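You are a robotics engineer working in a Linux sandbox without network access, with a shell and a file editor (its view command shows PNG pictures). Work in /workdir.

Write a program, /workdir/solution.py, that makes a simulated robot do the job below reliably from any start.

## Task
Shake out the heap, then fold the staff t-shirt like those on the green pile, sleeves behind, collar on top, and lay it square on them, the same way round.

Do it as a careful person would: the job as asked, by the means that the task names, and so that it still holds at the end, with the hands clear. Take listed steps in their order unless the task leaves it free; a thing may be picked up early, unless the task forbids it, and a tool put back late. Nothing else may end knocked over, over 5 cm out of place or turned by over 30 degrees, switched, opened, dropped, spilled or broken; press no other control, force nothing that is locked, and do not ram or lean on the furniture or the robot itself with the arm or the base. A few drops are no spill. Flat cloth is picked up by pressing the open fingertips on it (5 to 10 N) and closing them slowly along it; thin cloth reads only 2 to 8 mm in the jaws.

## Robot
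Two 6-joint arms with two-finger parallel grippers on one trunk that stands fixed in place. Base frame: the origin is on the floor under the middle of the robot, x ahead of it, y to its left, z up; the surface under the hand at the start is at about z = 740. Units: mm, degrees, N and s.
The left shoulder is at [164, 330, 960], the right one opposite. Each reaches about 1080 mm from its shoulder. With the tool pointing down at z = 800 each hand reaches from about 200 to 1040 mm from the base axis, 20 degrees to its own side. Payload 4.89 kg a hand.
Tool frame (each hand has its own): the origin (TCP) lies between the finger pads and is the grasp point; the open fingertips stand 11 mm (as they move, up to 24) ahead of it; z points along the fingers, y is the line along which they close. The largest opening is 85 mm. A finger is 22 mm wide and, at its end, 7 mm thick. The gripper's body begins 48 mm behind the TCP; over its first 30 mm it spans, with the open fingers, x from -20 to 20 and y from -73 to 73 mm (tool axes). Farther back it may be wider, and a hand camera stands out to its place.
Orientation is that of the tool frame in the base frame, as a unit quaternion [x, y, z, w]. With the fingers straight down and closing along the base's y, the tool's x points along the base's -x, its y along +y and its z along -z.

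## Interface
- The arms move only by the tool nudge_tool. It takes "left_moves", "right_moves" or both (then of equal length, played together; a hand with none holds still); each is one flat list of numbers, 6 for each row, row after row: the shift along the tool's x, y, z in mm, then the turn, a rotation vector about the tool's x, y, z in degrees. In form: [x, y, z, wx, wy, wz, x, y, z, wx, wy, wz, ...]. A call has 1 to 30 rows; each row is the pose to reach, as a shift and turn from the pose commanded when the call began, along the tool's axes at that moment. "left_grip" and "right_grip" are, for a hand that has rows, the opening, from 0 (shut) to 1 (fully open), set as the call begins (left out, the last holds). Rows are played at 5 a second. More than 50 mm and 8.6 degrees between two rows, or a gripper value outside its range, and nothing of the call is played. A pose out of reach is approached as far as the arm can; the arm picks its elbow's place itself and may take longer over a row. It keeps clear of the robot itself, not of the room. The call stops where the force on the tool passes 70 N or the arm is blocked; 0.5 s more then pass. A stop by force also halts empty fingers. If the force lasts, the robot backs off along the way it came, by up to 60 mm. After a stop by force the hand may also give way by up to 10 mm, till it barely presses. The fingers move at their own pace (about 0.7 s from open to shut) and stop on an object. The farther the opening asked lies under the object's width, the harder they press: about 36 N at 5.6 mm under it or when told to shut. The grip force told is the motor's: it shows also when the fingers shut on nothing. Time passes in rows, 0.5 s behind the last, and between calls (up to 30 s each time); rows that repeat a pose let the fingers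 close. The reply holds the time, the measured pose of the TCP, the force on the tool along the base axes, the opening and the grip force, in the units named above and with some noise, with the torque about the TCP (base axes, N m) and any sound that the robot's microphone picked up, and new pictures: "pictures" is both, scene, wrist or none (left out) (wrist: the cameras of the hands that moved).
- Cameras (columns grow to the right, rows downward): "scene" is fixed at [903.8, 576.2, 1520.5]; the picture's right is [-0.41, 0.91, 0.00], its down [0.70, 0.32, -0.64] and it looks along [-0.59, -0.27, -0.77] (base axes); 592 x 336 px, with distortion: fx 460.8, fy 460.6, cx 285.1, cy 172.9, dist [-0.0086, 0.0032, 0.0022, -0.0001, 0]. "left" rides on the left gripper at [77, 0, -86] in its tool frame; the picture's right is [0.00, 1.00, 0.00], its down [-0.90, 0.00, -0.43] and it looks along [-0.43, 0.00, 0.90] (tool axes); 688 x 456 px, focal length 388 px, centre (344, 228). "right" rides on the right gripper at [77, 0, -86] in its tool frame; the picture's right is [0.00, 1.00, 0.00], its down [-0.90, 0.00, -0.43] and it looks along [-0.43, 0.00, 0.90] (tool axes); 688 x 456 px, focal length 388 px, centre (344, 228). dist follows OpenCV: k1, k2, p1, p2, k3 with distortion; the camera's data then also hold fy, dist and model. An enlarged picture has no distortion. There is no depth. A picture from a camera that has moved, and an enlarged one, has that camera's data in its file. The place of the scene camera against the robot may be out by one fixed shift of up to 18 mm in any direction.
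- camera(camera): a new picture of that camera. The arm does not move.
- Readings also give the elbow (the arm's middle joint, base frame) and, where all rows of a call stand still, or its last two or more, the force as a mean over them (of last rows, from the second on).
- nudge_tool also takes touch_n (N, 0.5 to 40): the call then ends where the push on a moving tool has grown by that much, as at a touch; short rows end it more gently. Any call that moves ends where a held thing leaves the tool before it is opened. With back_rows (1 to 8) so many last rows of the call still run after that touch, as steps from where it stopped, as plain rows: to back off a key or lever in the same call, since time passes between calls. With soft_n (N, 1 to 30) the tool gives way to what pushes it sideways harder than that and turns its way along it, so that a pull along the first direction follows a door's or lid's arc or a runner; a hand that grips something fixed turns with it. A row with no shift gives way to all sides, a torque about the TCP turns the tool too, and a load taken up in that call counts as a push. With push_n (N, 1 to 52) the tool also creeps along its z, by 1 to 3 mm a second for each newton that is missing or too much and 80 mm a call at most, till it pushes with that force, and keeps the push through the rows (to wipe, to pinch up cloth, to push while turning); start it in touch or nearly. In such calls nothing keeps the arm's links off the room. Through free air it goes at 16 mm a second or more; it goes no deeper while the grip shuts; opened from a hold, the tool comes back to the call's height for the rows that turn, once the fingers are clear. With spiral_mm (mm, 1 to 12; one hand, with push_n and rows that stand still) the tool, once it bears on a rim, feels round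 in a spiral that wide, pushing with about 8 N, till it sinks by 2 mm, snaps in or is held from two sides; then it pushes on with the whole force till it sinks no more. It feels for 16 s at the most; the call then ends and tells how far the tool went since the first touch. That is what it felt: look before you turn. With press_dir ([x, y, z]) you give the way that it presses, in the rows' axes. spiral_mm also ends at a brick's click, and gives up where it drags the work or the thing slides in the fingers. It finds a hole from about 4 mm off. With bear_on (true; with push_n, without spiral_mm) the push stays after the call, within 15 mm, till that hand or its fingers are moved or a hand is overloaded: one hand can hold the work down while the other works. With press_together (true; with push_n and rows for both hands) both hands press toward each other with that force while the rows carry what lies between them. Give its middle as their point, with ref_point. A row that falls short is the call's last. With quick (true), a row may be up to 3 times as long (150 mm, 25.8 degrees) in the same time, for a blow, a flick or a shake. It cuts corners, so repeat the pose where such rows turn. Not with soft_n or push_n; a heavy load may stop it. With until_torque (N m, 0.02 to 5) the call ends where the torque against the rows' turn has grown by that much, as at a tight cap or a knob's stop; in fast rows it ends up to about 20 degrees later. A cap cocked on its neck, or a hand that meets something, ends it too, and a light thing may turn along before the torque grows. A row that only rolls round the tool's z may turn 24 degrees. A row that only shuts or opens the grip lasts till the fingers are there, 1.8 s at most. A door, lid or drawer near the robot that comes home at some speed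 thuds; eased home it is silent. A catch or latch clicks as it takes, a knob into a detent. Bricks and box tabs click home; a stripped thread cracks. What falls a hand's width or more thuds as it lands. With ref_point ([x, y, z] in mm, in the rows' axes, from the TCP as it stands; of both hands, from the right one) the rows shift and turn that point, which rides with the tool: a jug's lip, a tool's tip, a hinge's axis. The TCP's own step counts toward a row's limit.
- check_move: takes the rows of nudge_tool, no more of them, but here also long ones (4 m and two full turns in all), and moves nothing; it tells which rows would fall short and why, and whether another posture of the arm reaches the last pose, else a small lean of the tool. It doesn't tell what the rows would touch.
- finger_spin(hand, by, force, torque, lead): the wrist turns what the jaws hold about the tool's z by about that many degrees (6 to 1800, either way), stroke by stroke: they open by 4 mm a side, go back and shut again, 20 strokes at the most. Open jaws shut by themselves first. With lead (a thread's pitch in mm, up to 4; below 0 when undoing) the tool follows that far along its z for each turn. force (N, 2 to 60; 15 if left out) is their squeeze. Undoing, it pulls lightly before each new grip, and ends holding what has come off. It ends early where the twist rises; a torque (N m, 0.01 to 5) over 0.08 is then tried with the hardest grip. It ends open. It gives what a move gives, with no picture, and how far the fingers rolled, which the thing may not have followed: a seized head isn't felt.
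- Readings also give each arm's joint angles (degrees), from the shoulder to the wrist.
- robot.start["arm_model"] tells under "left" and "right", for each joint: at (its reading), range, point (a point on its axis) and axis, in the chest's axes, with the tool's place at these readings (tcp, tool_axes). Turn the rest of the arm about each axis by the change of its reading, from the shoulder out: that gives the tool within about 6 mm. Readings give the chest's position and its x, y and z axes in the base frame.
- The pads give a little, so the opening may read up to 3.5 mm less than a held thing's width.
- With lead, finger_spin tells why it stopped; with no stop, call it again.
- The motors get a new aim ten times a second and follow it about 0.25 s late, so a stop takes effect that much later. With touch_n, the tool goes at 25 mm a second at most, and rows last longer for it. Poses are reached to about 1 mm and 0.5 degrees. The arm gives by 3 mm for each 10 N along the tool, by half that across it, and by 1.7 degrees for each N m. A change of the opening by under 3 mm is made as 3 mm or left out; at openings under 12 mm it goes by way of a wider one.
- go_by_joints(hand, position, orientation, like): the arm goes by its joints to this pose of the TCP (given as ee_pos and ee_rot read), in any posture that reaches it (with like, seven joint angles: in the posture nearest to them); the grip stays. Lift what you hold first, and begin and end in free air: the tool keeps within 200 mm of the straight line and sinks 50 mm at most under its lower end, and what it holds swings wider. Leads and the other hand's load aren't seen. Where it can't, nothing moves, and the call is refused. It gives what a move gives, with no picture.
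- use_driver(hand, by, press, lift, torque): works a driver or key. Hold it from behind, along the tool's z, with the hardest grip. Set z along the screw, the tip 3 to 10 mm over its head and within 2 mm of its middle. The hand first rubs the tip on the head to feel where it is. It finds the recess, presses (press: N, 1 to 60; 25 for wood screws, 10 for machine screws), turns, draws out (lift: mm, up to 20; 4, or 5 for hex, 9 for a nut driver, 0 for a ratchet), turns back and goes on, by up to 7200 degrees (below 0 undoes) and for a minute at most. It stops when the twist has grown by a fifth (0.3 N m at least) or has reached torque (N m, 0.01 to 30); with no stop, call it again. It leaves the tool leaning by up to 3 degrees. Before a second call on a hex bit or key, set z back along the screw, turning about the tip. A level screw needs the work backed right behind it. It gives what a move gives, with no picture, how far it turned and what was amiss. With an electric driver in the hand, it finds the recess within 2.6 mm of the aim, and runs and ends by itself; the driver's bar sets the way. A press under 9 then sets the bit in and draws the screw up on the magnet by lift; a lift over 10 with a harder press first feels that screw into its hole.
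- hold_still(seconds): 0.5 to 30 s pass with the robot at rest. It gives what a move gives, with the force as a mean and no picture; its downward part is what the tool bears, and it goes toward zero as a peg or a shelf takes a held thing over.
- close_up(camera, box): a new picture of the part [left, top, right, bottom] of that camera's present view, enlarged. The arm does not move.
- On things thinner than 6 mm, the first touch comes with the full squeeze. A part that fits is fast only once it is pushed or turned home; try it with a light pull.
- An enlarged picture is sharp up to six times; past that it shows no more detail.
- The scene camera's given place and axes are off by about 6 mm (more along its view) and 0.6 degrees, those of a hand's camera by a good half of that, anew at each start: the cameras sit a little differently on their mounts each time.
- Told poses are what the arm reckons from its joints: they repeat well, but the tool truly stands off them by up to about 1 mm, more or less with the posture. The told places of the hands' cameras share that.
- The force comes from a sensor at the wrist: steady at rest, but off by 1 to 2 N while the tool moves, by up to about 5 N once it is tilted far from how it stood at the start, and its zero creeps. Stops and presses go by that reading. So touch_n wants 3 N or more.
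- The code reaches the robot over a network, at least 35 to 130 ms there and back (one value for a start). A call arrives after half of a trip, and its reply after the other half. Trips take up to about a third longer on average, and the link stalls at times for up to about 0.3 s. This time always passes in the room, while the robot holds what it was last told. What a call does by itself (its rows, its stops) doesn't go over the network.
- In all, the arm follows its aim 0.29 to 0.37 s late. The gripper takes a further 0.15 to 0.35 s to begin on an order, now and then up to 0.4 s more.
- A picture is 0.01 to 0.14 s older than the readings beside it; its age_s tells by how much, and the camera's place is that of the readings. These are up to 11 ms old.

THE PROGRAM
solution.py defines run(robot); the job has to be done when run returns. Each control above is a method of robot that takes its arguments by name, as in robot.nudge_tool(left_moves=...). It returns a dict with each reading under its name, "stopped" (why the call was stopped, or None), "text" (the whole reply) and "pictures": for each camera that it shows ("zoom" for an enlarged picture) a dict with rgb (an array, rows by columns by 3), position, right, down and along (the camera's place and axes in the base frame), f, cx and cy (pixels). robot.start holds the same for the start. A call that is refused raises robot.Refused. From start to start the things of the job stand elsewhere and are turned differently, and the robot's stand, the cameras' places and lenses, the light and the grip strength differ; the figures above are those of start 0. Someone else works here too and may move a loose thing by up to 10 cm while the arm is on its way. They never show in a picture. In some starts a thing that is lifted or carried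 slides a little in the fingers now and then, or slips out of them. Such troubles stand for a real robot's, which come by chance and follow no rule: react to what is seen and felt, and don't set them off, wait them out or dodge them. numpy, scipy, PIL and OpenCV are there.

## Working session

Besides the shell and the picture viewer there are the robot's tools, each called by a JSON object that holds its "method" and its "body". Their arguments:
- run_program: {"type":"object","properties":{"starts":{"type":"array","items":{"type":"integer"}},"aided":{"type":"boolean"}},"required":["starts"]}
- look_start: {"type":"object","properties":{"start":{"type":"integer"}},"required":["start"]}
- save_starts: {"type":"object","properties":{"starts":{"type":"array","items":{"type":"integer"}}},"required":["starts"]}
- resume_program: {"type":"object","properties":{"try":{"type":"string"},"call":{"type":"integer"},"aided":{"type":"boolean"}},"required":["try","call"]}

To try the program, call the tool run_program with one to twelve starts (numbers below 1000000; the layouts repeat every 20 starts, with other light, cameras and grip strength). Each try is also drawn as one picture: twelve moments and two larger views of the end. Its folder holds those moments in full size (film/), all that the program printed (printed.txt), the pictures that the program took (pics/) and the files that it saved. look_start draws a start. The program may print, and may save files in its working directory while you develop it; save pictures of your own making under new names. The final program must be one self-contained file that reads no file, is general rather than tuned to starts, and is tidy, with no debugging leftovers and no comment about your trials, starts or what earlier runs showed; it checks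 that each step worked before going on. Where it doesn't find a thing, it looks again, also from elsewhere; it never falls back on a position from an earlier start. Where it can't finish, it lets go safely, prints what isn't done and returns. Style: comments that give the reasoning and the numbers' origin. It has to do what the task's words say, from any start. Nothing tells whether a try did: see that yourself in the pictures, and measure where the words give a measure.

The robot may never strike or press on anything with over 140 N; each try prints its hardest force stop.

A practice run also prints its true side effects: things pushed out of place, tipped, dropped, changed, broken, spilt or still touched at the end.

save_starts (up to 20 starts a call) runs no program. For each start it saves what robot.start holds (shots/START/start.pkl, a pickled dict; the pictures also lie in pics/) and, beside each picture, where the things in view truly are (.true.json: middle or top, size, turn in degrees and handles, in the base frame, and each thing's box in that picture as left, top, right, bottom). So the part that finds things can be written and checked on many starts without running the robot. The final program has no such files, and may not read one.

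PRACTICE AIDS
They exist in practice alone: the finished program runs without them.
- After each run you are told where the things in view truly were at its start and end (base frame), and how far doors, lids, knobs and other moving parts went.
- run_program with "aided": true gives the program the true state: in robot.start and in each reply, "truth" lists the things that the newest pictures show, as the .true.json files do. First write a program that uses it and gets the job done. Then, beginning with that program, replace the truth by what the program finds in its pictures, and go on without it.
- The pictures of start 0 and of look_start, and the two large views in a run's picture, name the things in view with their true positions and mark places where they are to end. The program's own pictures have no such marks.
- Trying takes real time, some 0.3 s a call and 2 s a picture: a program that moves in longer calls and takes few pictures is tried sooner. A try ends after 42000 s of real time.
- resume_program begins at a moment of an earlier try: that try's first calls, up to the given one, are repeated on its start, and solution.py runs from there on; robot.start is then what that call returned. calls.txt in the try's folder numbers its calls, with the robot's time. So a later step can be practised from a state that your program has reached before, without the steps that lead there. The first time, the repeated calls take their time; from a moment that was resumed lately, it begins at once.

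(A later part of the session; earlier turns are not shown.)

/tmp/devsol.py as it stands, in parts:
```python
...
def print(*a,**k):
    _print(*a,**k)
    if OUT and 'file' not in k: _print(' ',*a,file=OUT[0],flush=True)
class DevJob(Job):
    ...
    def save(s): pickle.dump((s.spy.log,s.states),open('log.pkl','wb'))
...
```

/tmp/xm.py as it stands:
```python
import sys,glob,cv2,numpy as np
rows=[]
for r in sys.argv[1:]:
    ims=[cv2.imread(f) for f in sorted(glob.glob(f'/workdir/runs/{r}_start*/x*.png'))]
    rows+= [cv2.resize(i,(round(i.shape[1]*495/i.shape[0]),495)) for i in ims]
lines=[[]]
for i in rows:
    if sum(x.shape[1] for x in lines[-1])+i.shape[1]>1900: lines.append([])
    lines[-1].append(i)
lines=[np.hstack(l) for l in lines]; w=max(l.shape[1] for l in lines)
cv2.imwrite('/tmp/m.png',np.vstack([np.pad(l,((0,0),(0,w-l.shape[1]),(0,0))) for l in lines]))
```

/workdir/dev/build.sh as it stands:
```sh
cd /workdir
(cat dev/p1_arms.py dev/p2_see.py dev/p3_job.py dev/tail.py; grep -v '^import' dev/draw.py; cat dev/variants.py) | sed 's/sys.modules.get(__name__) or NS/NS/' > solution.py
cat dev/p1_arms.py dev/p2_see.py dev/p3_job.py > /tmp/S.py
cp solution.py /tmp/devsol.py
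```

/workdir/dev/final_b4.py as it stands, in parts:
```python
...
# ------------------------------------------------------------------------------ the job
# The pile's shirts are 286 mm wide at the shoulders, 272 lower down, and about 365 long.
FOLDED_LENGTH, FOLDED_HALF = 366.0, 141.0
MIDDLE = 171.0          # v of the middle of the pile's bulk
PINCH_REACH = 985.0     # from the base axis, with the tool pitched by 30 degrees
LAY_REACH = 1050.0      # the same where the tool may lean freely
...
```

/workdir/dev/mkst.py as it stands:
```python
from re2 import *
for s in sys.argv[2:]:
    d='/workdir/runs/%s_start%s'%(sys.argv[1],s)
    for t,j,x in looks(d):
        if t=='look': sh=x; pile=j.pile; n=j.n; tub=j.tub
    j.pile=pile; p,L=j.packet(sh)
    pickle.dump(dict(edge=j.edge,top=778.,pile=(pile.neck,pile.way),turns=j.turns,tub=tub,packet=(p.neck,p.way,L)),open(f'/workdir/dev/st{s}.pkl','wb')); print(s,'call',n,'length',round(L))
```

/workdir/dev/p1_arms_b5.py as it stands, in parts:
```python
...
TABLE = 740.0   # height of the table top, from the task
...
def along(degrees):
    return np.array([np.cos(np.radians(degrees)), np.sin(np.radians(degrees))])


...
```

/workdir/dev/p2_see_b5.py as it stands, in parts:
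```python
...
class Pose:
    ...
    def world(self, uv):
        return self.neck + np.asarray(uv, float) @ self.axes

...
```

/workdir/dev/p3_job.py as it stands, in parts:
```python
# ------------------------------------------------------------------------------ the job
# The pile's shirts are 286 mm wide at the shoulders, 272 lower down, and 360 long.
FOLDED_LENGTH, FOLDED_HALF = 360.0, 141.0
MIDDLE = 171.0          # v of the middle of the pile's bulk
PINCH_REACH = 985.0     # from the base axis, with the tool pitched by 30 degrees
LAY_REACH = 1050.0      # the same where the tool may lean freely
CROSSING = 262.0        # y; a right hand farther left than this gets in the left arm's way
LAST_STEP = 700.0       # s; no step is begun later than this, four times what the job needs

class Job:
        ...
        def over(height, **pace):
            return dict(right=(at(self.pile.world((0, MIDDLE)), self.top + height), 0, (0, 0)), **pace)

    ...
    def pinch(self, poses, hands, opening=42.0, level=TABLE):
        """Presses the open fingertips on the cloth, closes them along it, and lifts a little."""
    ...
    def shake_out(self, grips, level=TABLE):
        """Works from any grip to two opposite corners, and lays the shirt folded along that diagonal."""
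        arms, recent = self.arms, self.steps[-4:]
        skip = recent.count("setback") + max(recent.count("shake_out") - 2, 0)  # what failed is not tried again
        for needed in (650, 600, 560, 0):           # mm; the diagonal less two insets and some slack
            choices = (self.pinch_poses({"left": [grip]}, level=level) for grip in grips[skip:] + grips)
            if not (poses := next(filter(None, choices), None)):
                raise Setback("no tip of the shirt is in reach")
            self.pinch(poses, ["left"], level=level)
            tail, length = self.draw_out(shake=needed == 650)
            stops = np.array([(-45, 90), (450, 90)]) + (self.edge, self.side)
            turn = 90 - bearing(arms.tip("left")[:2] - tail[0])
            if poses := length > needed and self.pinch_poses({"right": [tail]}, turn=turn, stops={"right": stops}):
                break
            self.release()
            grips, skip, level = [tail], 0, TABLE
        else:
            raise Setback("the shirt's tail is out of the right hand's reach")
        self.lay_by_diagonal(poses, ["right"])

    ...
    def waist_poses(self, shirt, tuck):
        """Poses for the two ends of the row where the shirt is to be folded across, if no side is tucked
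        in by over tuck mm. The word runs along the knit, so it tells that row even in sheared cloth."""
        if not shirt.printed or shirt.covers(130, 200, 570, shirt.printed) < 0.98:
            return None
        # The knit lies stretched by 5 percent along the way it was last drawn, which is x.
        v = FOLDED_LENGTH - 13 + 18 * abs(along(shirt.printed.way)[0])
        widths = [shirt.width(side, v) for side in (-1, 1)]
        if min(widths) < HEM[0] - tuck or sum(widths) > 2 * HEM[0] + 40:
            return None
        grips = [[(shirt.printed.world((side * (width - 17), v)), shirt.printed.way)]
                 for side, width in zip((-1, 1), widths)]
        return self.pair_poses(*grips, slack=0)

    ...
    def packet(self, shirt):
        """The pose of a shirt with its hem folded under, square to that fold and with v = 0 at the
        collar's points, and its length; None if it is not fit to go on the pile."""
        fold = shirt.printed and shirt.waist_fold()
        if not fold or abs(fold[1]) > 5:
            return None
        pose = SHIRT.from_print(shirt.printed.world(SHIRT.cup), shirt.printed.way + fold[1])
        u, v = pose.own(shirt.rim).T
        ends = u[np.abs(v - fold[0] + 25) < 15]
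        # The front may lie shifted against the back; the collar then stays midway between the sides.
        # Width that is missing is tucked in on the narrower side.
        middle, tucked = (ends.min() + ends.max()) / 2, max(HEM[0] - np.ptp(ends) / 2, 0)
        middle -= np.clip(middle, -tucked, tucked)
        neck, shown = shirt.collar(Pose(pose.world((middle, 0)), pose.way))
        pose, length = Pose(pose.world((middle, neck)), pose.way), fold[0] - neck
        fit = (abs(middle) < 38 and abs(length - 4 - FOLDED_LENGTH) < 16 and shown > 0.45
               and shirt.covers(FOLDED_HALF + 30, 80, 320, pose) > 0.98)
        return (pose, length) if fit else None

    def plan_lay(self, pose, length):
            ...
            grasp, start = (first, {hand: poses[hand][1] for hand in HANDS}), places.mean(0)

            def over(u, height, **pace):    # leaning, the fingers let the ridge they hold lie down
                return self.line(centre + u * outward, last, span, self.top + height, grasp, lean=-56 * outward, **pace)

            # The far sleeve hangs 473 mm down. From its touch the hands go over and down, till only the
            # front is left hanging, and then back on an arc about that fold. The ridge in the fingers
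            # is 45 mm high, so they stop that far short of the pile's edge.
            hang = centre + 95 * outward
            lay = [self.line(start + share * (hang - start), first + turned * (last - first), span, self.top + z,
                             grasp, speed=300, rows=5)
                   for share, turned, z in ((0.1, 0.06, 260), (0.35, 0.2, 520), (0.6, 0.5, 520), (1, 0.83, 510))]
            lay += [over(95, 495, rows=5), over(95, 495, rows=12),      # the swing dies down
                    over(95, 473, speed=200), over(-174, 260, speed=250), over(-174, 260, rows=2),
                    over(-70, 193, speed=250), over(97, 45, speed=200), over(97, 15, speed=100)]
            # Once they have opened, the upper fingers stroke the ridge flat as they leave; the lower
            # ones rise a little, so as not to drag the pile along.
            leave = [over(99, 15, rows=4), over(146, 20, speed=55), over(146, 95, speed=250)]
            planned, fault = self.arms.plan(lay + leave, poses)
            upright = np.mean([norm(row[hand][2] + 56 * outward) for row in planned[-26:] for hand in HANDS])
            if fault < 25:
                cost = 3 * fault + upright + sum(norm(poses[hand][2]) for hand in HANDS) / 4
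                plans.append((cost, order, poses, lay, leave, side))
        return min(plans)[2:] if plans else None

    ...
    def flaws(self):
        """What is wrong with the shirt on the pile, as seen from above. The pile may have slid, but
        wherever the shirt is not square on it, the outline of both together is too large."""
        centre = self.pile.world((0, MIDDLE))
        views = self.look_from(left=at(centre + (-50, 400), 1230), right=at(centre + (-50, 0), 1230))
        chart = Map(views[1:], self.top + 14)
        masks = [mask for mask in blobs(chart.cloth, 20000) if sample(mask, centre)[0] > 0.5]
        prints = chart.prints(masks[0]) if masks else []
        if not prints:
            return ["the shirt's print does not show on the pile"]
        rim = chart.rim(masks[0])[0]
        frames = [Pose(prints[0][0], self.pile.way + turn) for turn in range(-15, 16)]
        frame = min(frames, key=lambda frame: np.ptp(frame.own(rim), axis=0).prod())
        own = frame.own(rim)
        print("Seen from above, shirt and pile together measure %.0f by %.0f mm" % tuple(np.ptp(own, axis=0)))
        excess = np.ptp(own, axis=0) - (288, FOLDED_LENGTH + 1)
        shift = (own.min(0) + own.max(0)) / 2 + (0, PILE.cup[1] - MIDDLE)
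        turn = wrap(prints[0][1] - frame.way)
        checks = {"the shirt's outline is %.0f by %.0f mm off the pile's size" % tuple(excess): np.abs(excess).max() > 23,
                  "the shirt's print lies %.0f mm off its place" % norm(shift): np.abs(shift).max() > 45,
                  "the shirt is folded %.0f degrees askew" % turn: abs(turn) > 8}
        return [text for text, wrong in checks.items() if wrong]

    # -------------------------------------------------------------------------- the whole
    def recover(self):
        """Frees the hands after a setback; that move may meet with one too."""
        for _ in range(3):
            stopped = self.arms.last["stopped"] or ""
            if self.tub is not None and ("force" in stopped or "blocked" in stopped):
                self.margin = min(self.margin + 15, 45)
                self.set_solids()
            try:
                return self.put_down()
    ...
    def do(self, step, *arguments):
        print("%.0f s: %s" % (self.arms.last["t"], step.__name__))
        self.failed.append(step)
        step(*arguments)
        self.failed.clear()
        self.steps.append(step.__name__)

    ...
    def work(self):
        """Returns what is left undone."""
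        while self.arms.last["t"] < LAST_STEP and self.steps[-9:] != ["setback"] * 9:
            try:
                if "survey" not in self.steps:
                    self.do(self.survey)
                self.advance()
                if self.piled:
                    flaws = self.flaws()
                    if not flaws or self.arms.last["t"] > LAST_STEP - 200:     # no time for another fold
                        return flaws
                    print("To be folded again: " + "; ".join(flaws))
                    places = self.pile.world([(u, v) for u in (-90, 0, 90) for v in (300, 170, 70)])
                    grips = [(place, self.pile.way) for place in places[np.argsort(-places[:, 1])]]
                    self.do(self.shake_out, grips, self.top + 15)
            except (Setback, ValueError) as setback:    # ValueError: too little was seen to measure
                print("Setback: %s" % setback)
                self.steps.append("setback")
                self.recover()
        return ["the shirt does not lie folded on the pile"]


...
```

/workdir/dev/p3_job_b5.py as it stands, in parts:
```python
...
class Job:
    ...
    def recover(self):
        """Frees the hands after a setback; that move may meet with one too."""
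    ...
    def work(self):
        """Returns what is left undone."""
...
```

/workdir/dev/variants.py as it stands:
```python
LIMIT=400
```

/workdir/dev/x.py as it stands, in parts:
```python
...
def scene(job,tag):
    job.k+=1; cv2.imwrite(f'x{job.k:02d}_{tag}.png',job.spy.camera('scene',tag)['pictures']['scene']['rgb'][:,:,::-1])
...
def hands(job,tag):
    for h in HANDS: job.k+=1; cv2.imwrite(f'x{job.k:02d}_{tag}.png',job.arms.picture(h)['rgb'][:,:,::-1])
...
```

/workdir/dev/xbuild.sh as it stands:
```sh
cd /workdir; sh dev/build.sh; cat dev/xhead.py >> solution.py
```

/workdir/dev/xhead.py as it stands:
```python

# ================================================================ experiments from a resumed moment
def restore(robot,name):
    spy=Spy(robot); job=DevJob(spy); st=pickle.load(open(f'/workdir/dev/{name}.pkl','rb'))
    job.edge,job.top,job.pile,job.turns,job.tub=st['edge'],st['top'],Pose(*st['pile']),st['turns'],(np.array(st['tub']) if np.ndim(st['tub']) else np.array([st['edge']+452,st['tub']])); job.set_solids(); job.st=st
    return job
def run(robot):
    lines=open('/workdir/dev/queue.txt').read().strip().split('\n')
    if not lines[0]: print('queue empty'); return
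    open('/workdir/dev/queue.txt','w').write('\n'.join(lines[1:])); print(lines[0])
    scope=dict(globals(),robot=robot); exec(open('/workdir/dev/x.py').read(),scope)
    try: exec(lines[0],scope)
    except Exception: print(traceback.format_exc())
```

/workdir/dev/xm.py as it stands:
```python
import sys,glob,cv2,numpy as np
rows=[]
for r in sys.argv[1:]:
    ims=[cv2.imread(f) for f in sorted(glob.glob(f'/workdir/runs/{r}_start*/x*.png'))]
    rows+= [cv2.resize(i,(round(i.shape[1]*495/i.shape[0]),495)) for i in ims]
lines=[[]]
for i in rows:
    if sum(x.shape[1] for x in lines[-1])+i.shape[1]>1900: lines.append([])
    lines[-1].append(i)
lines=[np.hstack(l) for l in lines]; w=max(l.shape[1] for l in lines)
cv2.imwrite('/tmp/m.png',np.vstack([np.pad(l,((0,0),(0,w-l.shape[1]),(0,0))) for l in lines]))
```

View /tmp/m513.png

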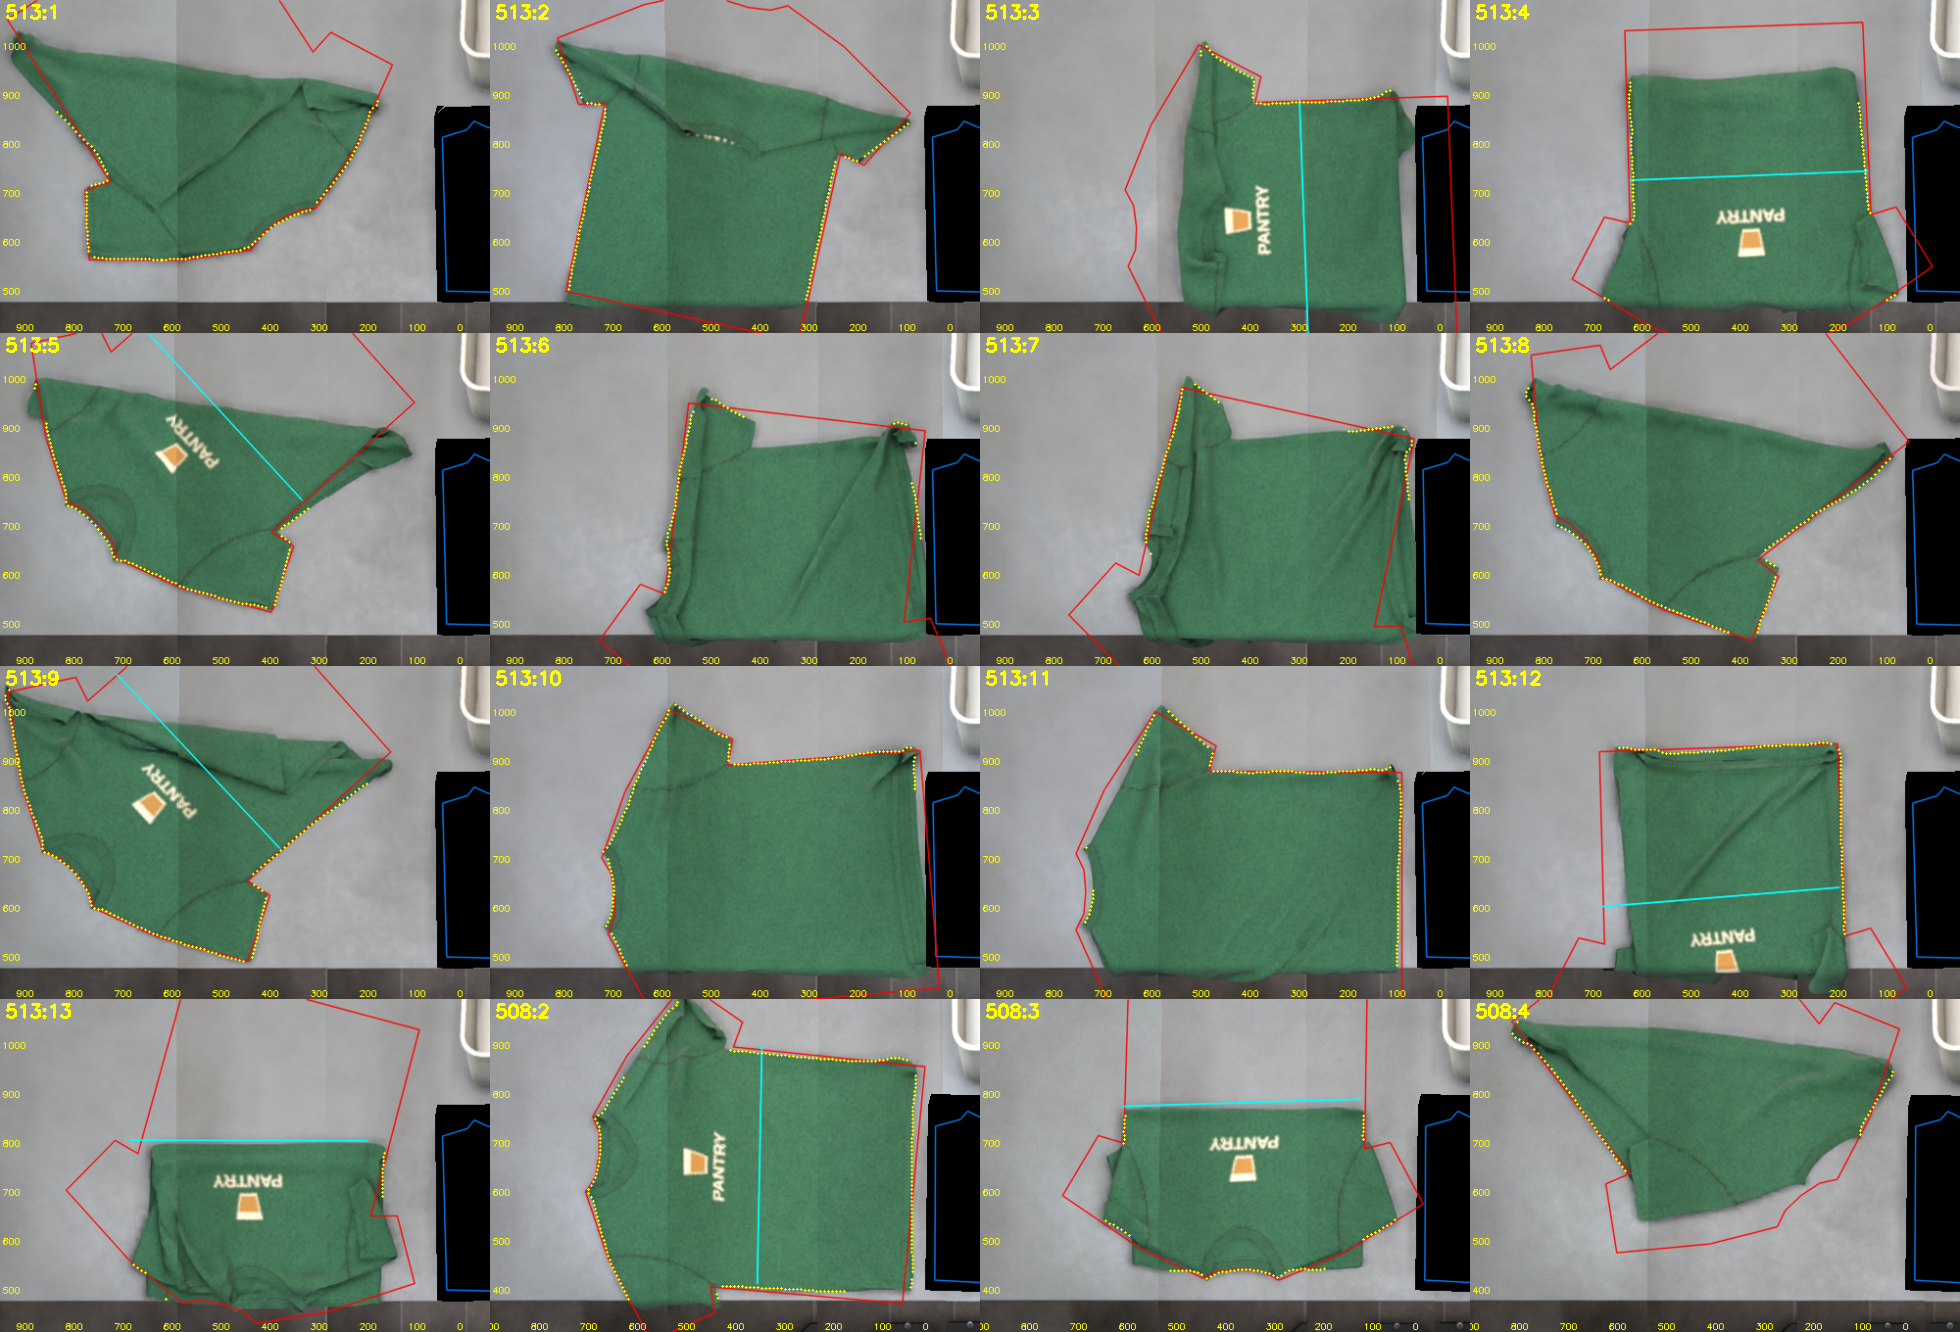

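```bash
cd /workdir; python - <<'E'
p='dev/p3_job.py'; s=open(p).read()
def rep(a,b):
    global s
    assert s.count(a)==1,a
    s=s.replace(a,b)
rep('''# The pile's shirts are 286 mm wide at the shoulders, 272 lower down, and 360 long.
FOLDED_LENGTH, FOLDED_HALF = 360.0, 141.0
MIDDLE = 171.0          # v of the middle of the pile's bulk
''','''# The pile's shirts are 286 mm wide at the shoulders, 272 lower down, and about 365 long.
FOLDED_LENGTH, FOLDED_HALF = 364.0, 141.0
MIDDLE = 175.0          # v of the pile's middle
''')
rep('''LAST_STEP = 700.0       # s; no step is begun later than this, four times what the job needs''',
    '''LAST_STEP = 1000.0      # s; no step is begun later than this, six times what the job needs''')
rep('''        # The knit lies stretched by 5 percent along the way it was last drawn, which is x.
        v = FOLDED_LENGTH - 13 + 18 * abs(along(shirt.printed.way)[0])
''','''        # The knit lies stretched by 4 percent along the way it was last drawn, which is x.
        v = FOLDED_LENGTH - 11 + 15 * abs(along(shirt.printed.way)[0])
''')
rep('''abs(middle) < 38 and abs(length - 4 - FOLDED_LENGTH) < 16''','''abs(middle) < 33 and abs(length - FOLDED_LENGTH) < 18''')
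rep('''            hang = centre + 95 * outward''','''            hang = centre + 98 * outward''')
rep('''            lay += [over(95, 495, rows=5), over(95, 495, rows=12),      # the swing dies down
                    over(95, 473, speed=200), over(-174, 260, speed=250), over(-174, 260, rows=2),
                    over(-70, 193, speed=250), over(97, 45, speed=200), over(97, 15, speed=100)]
''','''            lay += [over(98, 495, rows=5), over(98, 495, rows=12),      # the swing dies down
                    over(98, 473, speed=200), over(-171, 260, speed=250), over(-171, 260, rows=2),
                    over(-67, 193, speed=250), over(99, 45, speed=200), over(99, 15, speed=100)]
''')
rep('''leave = [over(99, 15, rows=4), over(146, 20, speed=55), over(146, 95, speed=250)]''',
    '''leave = [over(101, 15, rows=4), over(148, 20, speed=55), over(148, 95, speed=250)]''')
rep('''        excess = np.ptp(own, axis=0) - (288, FOLDED_LENGTH + 1)
''','''        excess = np.ptp(own, axis=0) - (286, FOLDED_LENGTH)
''')
rep('''np.abs(excess).max() > 23,''','''np.abs(excess).max() > 20,''')
rep('''            self.pinch(poses, ["left"], level=level)
''','''            self.pinch(poses, ["left"], 42 if level == TABLE else 85, level)    # a wide pinch feels for the height
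''')
rep('''self.arms.last["t"] > LAST_STEP - 200:''','''self.arms.last["t"] > LAST_STEP - 350:''')
rep('''                    places = self.pile.world([(u, v) for u in (-90, 0, 90) for v in (300, 170, 70)])
                    grips = [(place, self.pile.way) for place in places[np.argsort(-places[:, 1])]]
                    self.do(self.shake_out, grips, self.top + 15)
''','''                    self.do(self.take_back)
''')
rep('''    # -------------------------------------------------------------------------- the whole
''','''    def take_back(self):
        """Takes the shirt off the pile, as near to the left arm as may be, and shakes it out anew."""
        places = self.pile.world([(u, v) for u in (-90, 0, 90) for v in (300, 170, 70)])
        self.shake_out([(place, self.pile.way) for place in places[np.argsort(-places[:, 1])]], self.top + 15)

    # -------------------------------------------------------------------------- the whole
''')
open(p,'w').write(s)
E
cat dev/tail.py | head -90; cat dev/xcheck.py; cat /tmp/t5.py; cat runs/030_start519/calls.txt | tail -5
```

```text
# ================================================================ development only
import os, sys, time, pickle, traceback
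class TimeUp(Exception): pass
class Spy:
    def __init__(s,robot):
        s.r=robot; s.start=robot.start; s.Refused=robot.Refused; s.out=open('log.txt','w'); s.t0=time.time(); s.n=0; s.log=[]; s.t=0; s.truth=None; s.limit=1e9
    def nudge_tool(s,**k):
        if s.t>s.limit: raise TimeUp()
        l=s.r.nudge_tool(**k); s.n+=1; s.t=l['t']
        names=[f.name for f in traceback.extract_stack()[-4:-2]]
        n=len(k.get('left_moves',k.get('right_moves')))//6
        def lean(h): return round(np.degrees(np.arccos(np.clip(-Rot.from_quat(l[h+'_ee_rot']).apply(UP)[2],-1,1))))
        print(f"[{s.n} {names[-1]} {n}] t={l['t']:.1f} real={time.time()-s.t0:.0f}",*[f"{h[0]}:{np.round(l[h+'_ee_pos']).astype(int).tolist()} L{lean(h)} F{l[h+'_force']} w{l[h+'_grip_width']}" for h in HANDS],file=s.out,flush=True)
        ex=[x for x in l['text'].split('\n') if x and not x.startswith(('left_','right_','chest','t:','stops so')) and 'joints allow' not in x]
        if ex or l['stopped']: print('    ',l['stopped'],ex,file=s.out,flush=True)
        return l
    def camera(s,camera,tag=''):
        r=s.r.camera(camera=camera); s.n+=1
        for t in r.get('truth') or []:
            if 'staff' in t['name']: s.truth=t
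        p=dict(r['pictures'][camera]); s.log.append((tag,camera,s.n,{k:v for k,v in p.items() if k!='rgb'},cv2.imencode('.png',p['rgb'])[1],r.get('truth'))); return r
def why(arms,rows):
    out={}
    def put(k,v):
        if v>4: out[k]=max(out.get(k,0),round(float(v)))
    for row in rows:
        sh={}
        for h in HANDS:
            shape,stretch,roll=arm_shape(h,row[h][0],row[h][1],np.array([row[h][2]])); sh[h]=shape[0]
            put(h[0]+'reach',stretch[0]-STRETCH); put(h[0]+'near',290-norm(shape[0,29,:2]-BASE[h][:2])); put(h[0]+'roll',(abs(roll[0])-168)*5)
            for name,(low,high) in zip(('table','pile','tub','back','wall'),arms.solids):
                d=BULK-distances(shape[0],shape[0].clip(low,high)); put(h[0]+name+str(d.argmax()//6),d.max())
        put('gap',25-gap(sh['left'],sh['right']))
    return out
MAPS=[]; _Map=Map
class Map(_Map):
    def __init__(s,*a,**k): super().__init__(*a,**k); MAPS[:]=[s]
_print=print; OUT=[]
def print(*a,**k):
    _print(*a,**k)
    if OUT and 'file' not in k: _print(' ',*a,file=OUT[0],flush=True)
class DevJob(Job):
    def __init__(s,spy):
        super().__init__(spy); s.spy=spy; OUT[:]=[spy.out]; s.k=0; s.states=[]; plan=s.arms.plan
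        def logged(ways,now):
            rows,worst=plan(ways,now); st=traceback.extract_stack()
            if worst>6 and st[-2].name=='move': s.say(f'FAULT {worst:.0f} in {st[-4].name}/{st[-3].name} {why(s.arms,rows)}')
            return rows,worst
        s.arms.plan=logged
    def say(s,text): print(text)
    def save(s): pickle.dump((s.spy.log,s.states),open('log.pkl','wb'))
    def hang(s,*a,**k): super().hang(*a,**k); s.note('hang')
    def draw_out(s,shake): r=super().draw_out(shake); s.note('tail',MAPS[-1],r[0][0]); s.say(f'tail length {r[1]:.0f}'); return r
    def look(s):
        r=super().look()
        if r[0] is not None: s.note('look',r[0].chart,shirt=r[0])
        else: s.say(f'no shirt, bare {r[1]}')
        return r
    def advance(s):
        try: super().advance()
        except ValueError: s.say(traceback.format_exc()); raise
    def waist_poses(s,sh,tuck):
        r=super().waist_poses(sh,tuck)
        if sh.printed: s.say(f'waist: covers {sh.covers(130,200,570,sh.printed):.2f} widths {[int(sh.width(k,FOLDED_LENGTH)) for k in (-1,1)]} {bool(r)}')
        return r
    def packet(s,sh):
        r=super().packet(sh); f=sh.printed and sh.waist_fold(); s.say(f'packet: fold {f} {r and (sh.printed.own(r[0].neck).round(),r[1])}'); return r
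    def plan_lay(s,*a): r=super().plan_lay(*a); s.say(f'order {bool(r)}'); return r
    def flaws(s):
        r=super().flaws(); chart=MAPS[-1]; s.note('final',chart)
        try:
            m=[m for m in blobs(chart.cloth,20000) if sample(m,s.pile.world((0,MIDDLE)))[0]>.5][0]; own=s.pile.own(chart.rim(m)[0])-(0,MIDDLE); p=chart.prints(m)[0]
            s.say(f'final: {own.min(0).round()}..{own.max(0).round()} shift {(s.pile.own(p[0])-PILE.cup).round()} turn {wrap(p[1]-s.pile.way):.1f}')
        except Exception: pass
        s.say(f'flaws: {r}'); return r
    def note(s,tag,chart=None,mark=None,shirt=None):
        spy=s.spy
        s.states.append(dict(tag=tag,n=spy.n,edge=s.edge,top=s.top,pile=(s.pile.neck,s.pile.way),turns=dict(s.turns),tub=s.tub,steps=list(s.steps),now=dict(s.arms.now)))
        if chart is None:
            spy.camera('scene',tag)
            return
        marks=[]; lines=[(s.pile.world(PILE.corners),(255,128,0))]; dots=[]
        if tag=='final': spy.camera('scene',tag)
        t=spy.truth
        if t:
            print('   truth',{k:t[k] for k in t if k not in('name','box')},file=spy.out,flush=True)
            marks+=[(q,'HHSSN'[k]+str(k)) for k,q in enumerate(t['own_corners']+[t['neck']])]
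        if mark is not None: marks.append((mark,'tail'))
import sys,os,importlib.util,shutil
sys.path[:0]=['/workdir/dev','/tmp']
from fake import Fake
os.makedirs('/tmp/xc',exist_ok=True); os.chdir('/tmp/xc')
q=open('/workdir/dev/queue.txt').read()
for line in q.strip().split('\n'):
    spec=importlib.util.spec_from_file_location('solution','/workdir/solution.py'); m=importlib.util.module_from_spec(spec); spec.loader.exec_module(m)
    m.run(Fake(19)); print(open('log.txt').read())
open('/workdir/dev/queue.txt','w').write(q)
import sys,os; sys.path[:0]=['/workdir/dev','/tmp']
import world, S, numpy as np
print('--- plain'); w=world.World(3,1); S.run(w); print(w.warn)
print('--- redo'); w=world.World(8,1); orig=S.Job.flaws; n=[0]
def flaws(s):
    n[0]+=1; r=orig(s)
    if n[0]==1:
        w.final=None; w.blob=(np.array([[500,300],[600,300],[600,400],[500,400.]]),None); 
        return ['test flaw']
    return r
S.Job.flaws=flaws
on=w.nudge_tool
def nt(**k):
    if n[0]==1 and k.get('left_grip',1)==0 and not w.held and 780<w.tip('left')[2]<810: w.held['left']=(np.array([100.,300]),1)
    return on(**k)
w.nudge_tool=nt
S.run(w); print(w.warn[:4]); S.Job.flaws=orig
print('--- no shirt'); w=world.World(9,1); w.blob=None; S.run(w); print(w.r['t'],w.warn)
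print('--- empty pinches'); w=world.World(10,1); w.material=lambda p:None; S.run(w); print(w.r['t'],w.warn)
82 164.9 s nudge_tool
83 166.2 s nudge_tool
84 168.4 s nudge_tool
85 168.4 s camera
86 168.5 s camera
```

```bash
cd /workdir; cat >> dev/x.py <<'E'
def refold(name):
    job=restore(robot,name); job.steps=['survey','fold_hem_under','lay_on_pile']; job.piled=True
    pinch=job.pinch
    def watched(*a,**k):
        job.pinch=pinch; pinch(*a,**k); scene(job,'pinched'); hands(job,'pinched')
    job.pinch=watched
    try:
        try: job.do(job.take_back)
        except Setback as e: print('Setback',e); job.steps.append('setback'); job.recover()
        scene(job,'taken'); print(job.work())
    finally: job.save()
E
sh dev/xbuild.sh; (cd dev; python mkst.py 030 519 506); echo "refold('st519')" > dev/queue.txt; timeout 400 python /tmp/t5.py 2>&1 | cut -c1-200 | head -60
```

```text
519 call 94 length 358
506 call 95 length 358
--- plain
0 s: survey
16 s: shake_out
63 s: shake_out
98 s: lay_by_side
116 s: lay_by_hem
137 s: fold_hem_under
155 s: lay_on_pile
Seen from above, shirt and pile together measure 270 by 341 mm
To be folded again: the shirt's outline is -16 by -23 mm off the pile's size
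189 s: take_back
Setback: a pinch came up empty
Seen from above, shirt and pile together measure 270 by 341 mm
To be folded again: the shirt's outline is -16 by -23 mm off the pile's size
214 s: take_back
Setback: a pinch came up empty
Seen from above, shirt and pile together measure 270 by 341 mm
To be folded again: the shirt's outline is -16 by -23 mm off the pile's size
240 s: take_back
Setback: a pinch came up empty
Seen from above, shirt and pile together measure 270 by 341 mm
To be folded again: the shirt's outline is -16 by -23 mm off the pile's size
266 s: take_back
Setback: a pinch came up empty
Seen from above, shirt and pile together measure 270 by 341 mm
To be folded again: the shirt's outline is -16 by -23 mm off the pile's size
291 s: take_back
Setback: a pinch came up empty
Seen from above, shirt and pile together measure 270 by 341 mm
To be folded again: the shirt's outline is -16 by -23 mm off the pile's size
317 s: take_back
Setback: a pinch came up empty
Seen from above, shirt and pile together measure 270 by 341 mm
To be folded again: the shirt's outline is -16 by -23 mm off the pile's size
343 s: take_back
Setback: a pinch came up empty
Seen from above, shirt and pile together measure 270 by 341 mm
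To be folded again: the shirt's outline is -16 by -23 mm off the pile's size
369 s: take_back
Setback: a pinch came up empty
Seen from above, shirt and pile together measure 270 by 341 mm
To be folded again: the shirt's outline is -16 by -23 mm off the pile's size
395 s: take_back
Setback: a pinch came up empty
Not done: the shirt does not lie folded on the pile
[]
--- redo
0 s: survey
16 s: shake_out
64 s: lay_by_side
83 s: lay_by_hem
104 s: fold_hem_under
121 s: lay_on_pile
Seen from above, shirt and pile together measure 270 by 343 mm
To be folded again: test flaw
155 s: take_back
205 s: shake_out
240 s: lay_by_side
259 s: lay_by_hem
279 s: fold_hem_under
```

```bash
cd /workdir; sed -i 's/the shirt does not lie folded on the pile/the shirt does not lie neatly folded on the pile/' dev/p3_job.py; sh dev/xbuild.sh; cat dev/queue.txt
```

```text
refold('st519')
```

{"method": "resume_program", "body": {"try": "030_start519", "call": 86, "aided": true}}

```text
start 519: the program ran to its end; ended at 397 s after 108 calls; force stops 0; side effects: none; picture: runs/031_start519/film.png
truly, at the start (base frame, mm): green staff t-shirt middle [557.0, 312.0, 784.0], its own corners (two of the hem, then the upper outer ends) [[463.0, 304.0, 744.0], [568.0, 331.0, 742.0], [476.0, 187.0, 752.0], [488.0, 372.0, 741.0]], the middle of its top edge [666.0, 281.0, 745.0], 12% lying open; folded green t-shirt middle [527.0, -170.0, 769.0], turned -89.0 degrees; folded green t-shirt middle [533.0, -178.0, 749.0], turned -92.0 degrees
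truly, at the end (base frame, mm): green staff t-shirt middle [510.0, -177.0, 792.0], its own corners (two of the hem, then the upper outer ends) [[669.0, -125.0, 781.0], [649.0, -208.0, 781.0], [560.0, -134.0, 780.0], [556.0, -175.0, 784.0]], the middle of its top edge [686.0, -180.0, 781.0], 28% lying open
refold('st519')
168 s: take_back
tail length 374
tail length 522
tail length 590
look: edge 331 pile [ 528. -173.] -179.7 top 778 tub [439.  44.]; shirt [850. 824.] way 287.1 matched 624 spread 0.46 print False face None known False
packet: fold None None
248 s: shake_out
tail length 701
look: edge 331 pile [ 529. -173.] -179.8 top 778 tub [439.  44.]; shirt [582. 820.] way -48.1 matched 1136 spread 0.70 print True face None known True
waist: covers 0.64 widths [66, 250] False
288 s: lay_by_side
look: edge 331 pile [ 529. -173.] -179.7 top 778 tub [437.  41.]; shirt [537. 731.] way 277.0 matched 1632 spread 0.99 print False face back known True
311 s: lay_by_hem
look: edge 331 pile [ 529. -173.] -179.7 top 778 tub [437.  44.]; shirt [208. 308.] way 7.5 matched 464 spread 0.97 print True face front known True
waist: covers 1.00 widths [228, 234] True
336 s: fold_hem_under
look: edge 331 pile [ 529. -173.] -179.7 top 778 tub [437.  43.]; shirt [364. 337.] way -0.8 matched 664 spread 0.52 print True face None known True
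packet: fold (np.float64(357.9462192571075), np.float64(-0.5589175904872339)) (array([-1., -4.]), np.float64(361.9462192571075))
order True
359 s: lay_on_pile
Seen from above, shirt and pile together measure 283 by 357 mm
final: [-146. -178.]..[137. 179.] shift [-10.  -4.] turn 1.1
flaws: []
[]
```

```bash
cd /workdir; head -30 runs/031_start519/log.txt | cut -c1-200; ls runs/031_start519; python dev/xm.py 031
```

```text
  168 s: take_back
[1 move 11] t=171.6 real=9 l:[629, -82, 812] L0 F[-0.2, 0.1, 0.4] w84.9 r:[422, -289, 1244] L0 F[0.6, 0.8, -0.9] w85.1
[2 press_shut 6] t=176.9 real=119 l:[629, -83, 814] L0 F[-0.4, -1.4, 7.6] w11.3 r:[422, -289, 1244] L0 F[0.5, 0.7, -0.6] w85.1
[3 move 2] t=178.1 real=141 l:[628, -82, 838] L0 F[-0.2, -0.8, 0.2] w10.8 r:[422, -289, 1244] L0 F[0.3, 0.8, -0.5] w85.1
[7 move 25] t=184.2 real=230 l:[467, 92, 1587] L42 F[-0.1, -0.3, -1.3] w9.9 r:[422, -289, 1244] L0 F[0.4, 1.0, -0.2] w85.1
[8 move 15] t=188.9 real=288 l:[762, 871, 821] L0 F[-0.2, -1.0, -0.3] w9.7 r:[461, 80, 1206] L0 F[0.7, 0.3, -0.2] w85.1
   truth {'centre': [712.0, 714.0, 764.0], 'corners': [[872.0, 781.0, 742.0], [722.0, 897.0, 800.0], [620.0, 497.0, 761.0], [726.0, 489.0, 748.0]], 'top_z': 830.0, 'own_corners': [[777.0, 867.0, 742.0
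  tail length 374
[10 move 6] t=191.1 real=312 l:[762, 871, 920] L0 F[0.9, -0.5, 0.3] w35.6 r:[461, 80, 1206] L0 F[0.5, 0.1, -0.3] w85.1
[11 move 11] t=195.0 real=339 l:[719, 504, 764] L0 F[-0.8, -1.2, 10.7] w42.8 r:[421, -289, 1245] L0 F[0.2, 0.1, -0.7] w85.1
[12 move 8] t=197.4 real=372 l:[718, 505, 798] L0 F[0.4, 0.3, 0.5] w4.8 r:[422, -289, 1245] L0 F[0.5, 0.5, -0.5] w85.1
[13 move 18] t=201.8 real=430 l:[470, 86, 1587] L42 F[0.3, 0.2, -1.6] w3.9 r:[422, -289, 1245] L0 F[0.8, 0.7, -0.4] w85.1
[14 move 15] t=206.5 real=516 l:[762, 870, 826] L0 F[-0.1, -0.7, 0.2] w3.9 r:[461, 80, 1205] L1 F[-0.1, 0.5, -0.2] w85.1
   truth {'centre': [696.0, 592.0, 766.0], 'corners': [[798.0, 855.0, 789.0], [746.0, 872.0, 813.0], [575.0, 372.0, 743.0], [631.0, 346.0, 761.0]], 'top_z': 819.0, 'own_corners': [[610.0, 404.0, 741.0
  tail length 522
[16 move 6] t=209.6 real=540 l:[761, 870, 925] L0 F[0.2, -0.6, 0.5] w36.1 r:[461, 80, 1205] L1 F[-0.3, 0.4, -0.3] w85.1
[17 move 12] t=213.8 real=569 l:[616, 374, 768] L1 F[-2.4, 0.0, 16.1] w44.4 r:[421, -289, 1245] L1 F[0.3, 0.7, -0.4] w85.1
[18 move 8] t=216.1 real=605 l:[616, 374, 799] L0 F[0.3, 0.5, -0.1] w7.1 r:[422, -289, 1245] L1 F[0.1, 0.5, -0.2] w85.1
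[19 move 18] t=220.6 real=666 l:[470, 92, 1590] L42 F[0.0, -0.2, -0.8] w6.9 r:[422, -289, 1245] L1 F[0.1, 0.7, -0.4] w85.1
[20 move 15] t=224.5 real=726 l:[761, 871, 822] L0 F[0.3, -0.4, 0.2] w6.9 r:[460, 82, 1203] L0 F[0.8, 0.5, 0.0] w85.1
   truth {'centre': [708.0, 639.0, 764.0], 'corners': [[798.0, 873.0, 792.0], [752.0, 893.0, 781.0], [563.0, 332.0, 752.0], [624.0, 281.0, 750.0]], 'top_z': 831.0, 'own_corners': [[724.0, 843.0, 743.0
  tail length 590
[22 move 11] t=227.8 real=807 l:[762, 870, 822] L0 F[-0.2, -0.9, 0.9] w6.9 r:[613, 301, 764] L4 F[0.1, 0.1, 5.3] w43.2
[23 move 8] t=230.1 real=862 l:[762, 870, 822] L0 F[-0.6, -0.9, 0.6] w6.9 r:[613, 301, 800] L4 F[0.2, 0.6, -0.6] w4.8
[24 move 10] t=232.9 real=926 l:[290, 778, 1265] L0 F[-0.4, -0.9, -0.9] w6.9 r:[284, 168, 1263] L0 F[0.1, 1.4, -0.5] w4.8
[25 move 15] t=235.4 real=980 l:[290, 809, 1264] L0 F[0.0, -2.2, -0.6] w6.9 r:[285, 137, 1262] L0 F[0.1, 3.0, -1.0] w4.8
     stopped in row 10 (right hand): the force on the tool changed by as much as was asked; the commanded pose now lies on the row's line, as far along as the tool got ["stopped in row 10 (right hand)
[27 move 17] t=239.7 real=1077 l:[862, 805, 794] L0 F[0.2, -2.6, 0.4] w6.9 r:[786, 135, 795] L10 F[0.3, 2.8, -0.9] w4.8
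[28 move 6] t=241.6 real=1121 l:[862, 806, 894] L0 F[-0.2, -0.3, 0.9] w40.0 r:[787, 135, 894] L10 F[0.4, 0.4, -1.0] w39.6
[30 move 6] t=243.8 real=1129 l:[444, 671, 1264] L8 F[0.1, 0.4, 0.3] w85.1 r:[443, -179, 1264] L8 F[0.7, 0.8, -0.5] w85.1
calls.txt
film
film.png
log.pkl
log.txt
pics
printed.txt
solution.py
v04_tail.png
v05_tail.png
v06_tail.png
v08_look.png
v09_tail.png
v10_look.png
v11_look.png
v12_look.png
v13_look.png
v14_final.png
x01_pinched.png
x02_pinched.png
x03_pinched.png
x07_taken.png
```

View /workdir/runs/031_start519/film.png

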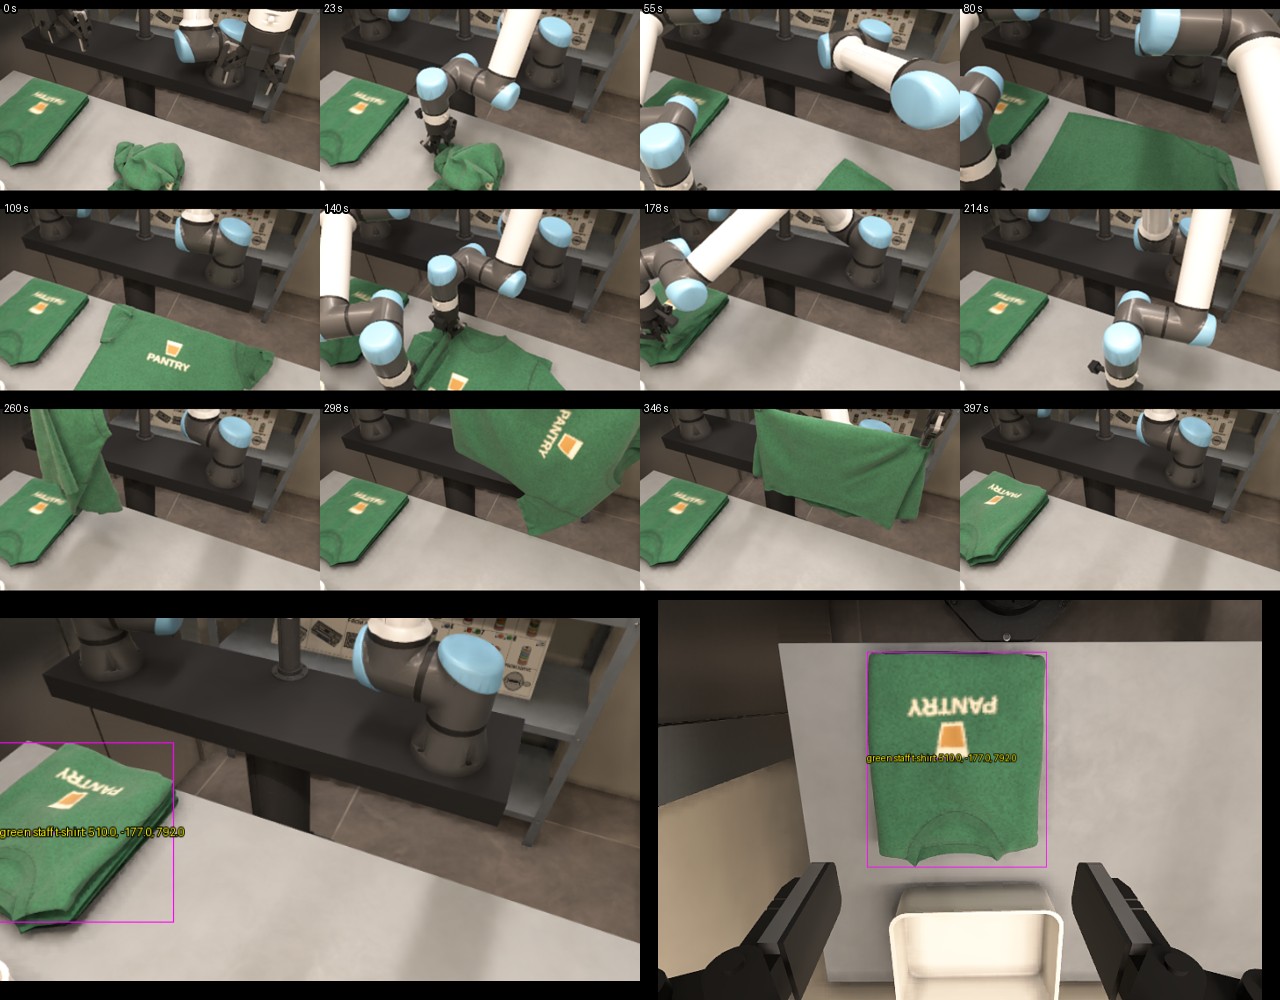

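```bash
cd /workdir; sh dev/build.sh; cp /tmp/S.py solution.py; python -m pyflakes solution.py 2>&1 | head; awk 'length>125' solution.py | wc -l; grep -n -i -E 'open\(|pickle|truth|trial|debug|earlier|/workdir|/tmp' solution.py; diff dev/final_b4.py solution.py; wc -l solution.py
```

```text
python3.13: No module named pyflakes
0
624,625c624,625
< FOLDED_LENGTH, FOLDED_HALF = 366.0, 141.0
< MIDDLE = 171.0          # v of the middle of the pile's bulk
---
> FOLDED_LENGTH, FOLDED_HALF = 364.0, 141.0
> MIDDLE = 175.0          # v of the pile's middle
629c629
< LAST_STEP = 700.0       # s; no step is begun later than this, four times what the job needs
---
> LAST_STEP = 1000.0      # s; no step is begun later than this, six times what the job needs
954c954
<             self.pinch(poses, ["left"], level=level)
---
>             self.pinch(poses, ["left"], 42 if level == TABLE else 85, level)    # a wide pinch feels for the height
1019c1019,1020
<         v = FOLDED_LENGTH
---
>         # The knit lies stretched by 4 percent along the way it was last drawn, which is x.
>         v = FOLDED_LENGTH - 11 + 15 * abs(along(shirt.printed.way)[0])
1049c1050
<         fit = (abs(middle) < 38 and abs(length - 2 - FOLDED_LENGTH) < 20 and shown > 0.45
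---
>         fit = (abs(middle) < 33 and abs(length - FOLDED_LENGTH) < 18 and shown > 0.45
1059c1060
<         rows = np.array([max(2 * length - HEM[1] + 27, 92), length - 25])   # both hold the hem's layer too
---
>         rows = np.array([max(2 * length - HEM[1] + 27, 84), length - 25])   # both hold the hem's layer too
1080,1081c1081,1083
<             hang = centre + 95 * outward
<             lay = [self.line(start + share * (hang - start), first + turned * (last - first), span, self.top + z, grasp)
---
>             hang = centre + 98 * outward
>             lay = [self.line(start + share * (hang - start), first + turned * (last - first), span, self.top + z,
>                              grasp, speed=300, rows=5)
1083,1086c1085,1090
<             lay += [over(95, 495), over(95, 495, rows=4), over(95, 473, speed=200), over(-176, 260, speed=250),
<                     over(-176, 260, rows=2), over(-72, 193, speed=250), over(96, 45, speed=200), over(96, 15, speed=100)]
<             # Once they have opened, the upper fingers stroke the ridge flat as they leave.
<             leave = [over(98, 15, rows=4), over(146, 15, speed=55), over(146, 95, speed=250)]
---
>             lay += [over(98, 495, rows=5), over(98, 495, rows=12),      # the swing dies down
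>                     over(98, 473, speed=200), over(-171, 260, speed=250), over(-171, 260, rows=2),
>                     over(-67, 193, speed=250), over(99, 45, speed=200), over(99, 15, speed=100)]
>             # Once they have opened, the upper fingers stroke the ridge flat as they leave; the lower
>             # ones rise a little, so as not to drag the pile along.
>             leave = [over(101, 15, rows=4), over(148, 20, speed=55), over(148, 95, speed=250)]
1095,1096c1099,1100
<         def over(height, **pace):
<             return dict(right=(at(self.pile.world((-side * 116, 332)), self.top + height), 0), **pace)
---
>         def over(u, v, height, **pace):
>             return dict(right=(at(self.pile.world((-side * u, v)), self.top + height), 0), **pace)
1102,1104c1106,1109
<         # Where the waist fold crosses the second side fold the cloth bellies up; a pat of 3 N lays it down.
<         self.arms.move(over(130, left=self.parked("left"), speed=400), over(75, speed=300), over(28, speed=150),
<                        over(12, speed=50), over(12, rows=2), over(90, speed=200), grip={hand: 30 for hand in HANDS})
---
>         # Where the waist fold crosses the second side fold the cloth bellies up; pats of 3 N lay it down.
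>         pats = [over(u, v, height, speed=speed, rows=2) for u, v in ((116, 332), (125, 275))
>                 for height, speed in ((70, 300), (28, 150), (12, 50), (12, 50), (70, 200))]
>         self.arms.move(over(116, 332, 130, left=self.parked("left"), speed=400), *pats, grip={hand: 30 for hand in HANDS})
1121c1126
<         excess = np.ptp(own, axis=0) - (286, FOLDED_LENGTH - 4)
---
>         excess = np.ptp(own, axis=0) - (286, FOLDED_LENGTH)
1124c1129
<         checks = {"the shirt's outline is %.0f by %.0f mm off the pile's size" % tuple(excess): np.abs(excess).max() > 26,
---
>         checks = {"the shirt's outline is %.0f by %.0f mm off the pile's size" % tuple(excess): np.abs(excess).max() > 20,
1128a1134,1138
>     def take_back(self):
>         """Takes the shirt off the pile, as near to the left arm as may be, and shakes it out anew."""
>         places = self.pile.world([(u, v) for u in (-90, 0, 90) for v in (300, 170, 70)])
>         self.shake_out([(place, self.pile.way) for place in places[np.argsort(-places[:, 1])]], self.top + 15)
> 
1206c1216
<                     if not flaws or self.arms.last["t"] > LAST_STEP - 200:     # no time for another fold
---
>                     if not flaws or self.arms.last["t"] > LAST_STEP - 350:     # no time for another fold
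1209,1211c1219
<                     places = self.pile.world([(u, v) for u in (-90, 0, 90) for v in (300, 170, 70)])
<                     grips = [(place, self.pile.way) for place in places[np.argsort(-places[:, 1])]]
<                     self.do(self.shake_out, grips, self.top + 15)
---
>                     self.do(self.take_back)
1216c1224
<         return ["the shirt does not lie folded on the pile"]
---
>         return ["the shirt does not lie neatly folded on the pile"]
1229 solution.py
```

```bash
cd /workdir; for p in p1_arms p2_see p3_job; do cp dev/$p.py dev/${p}_b6.py; done; cp solution.py dev/final_b6.py; python -c "import ast;ast.parse(open('solution.py').read())"
```

```text
(no output)
```

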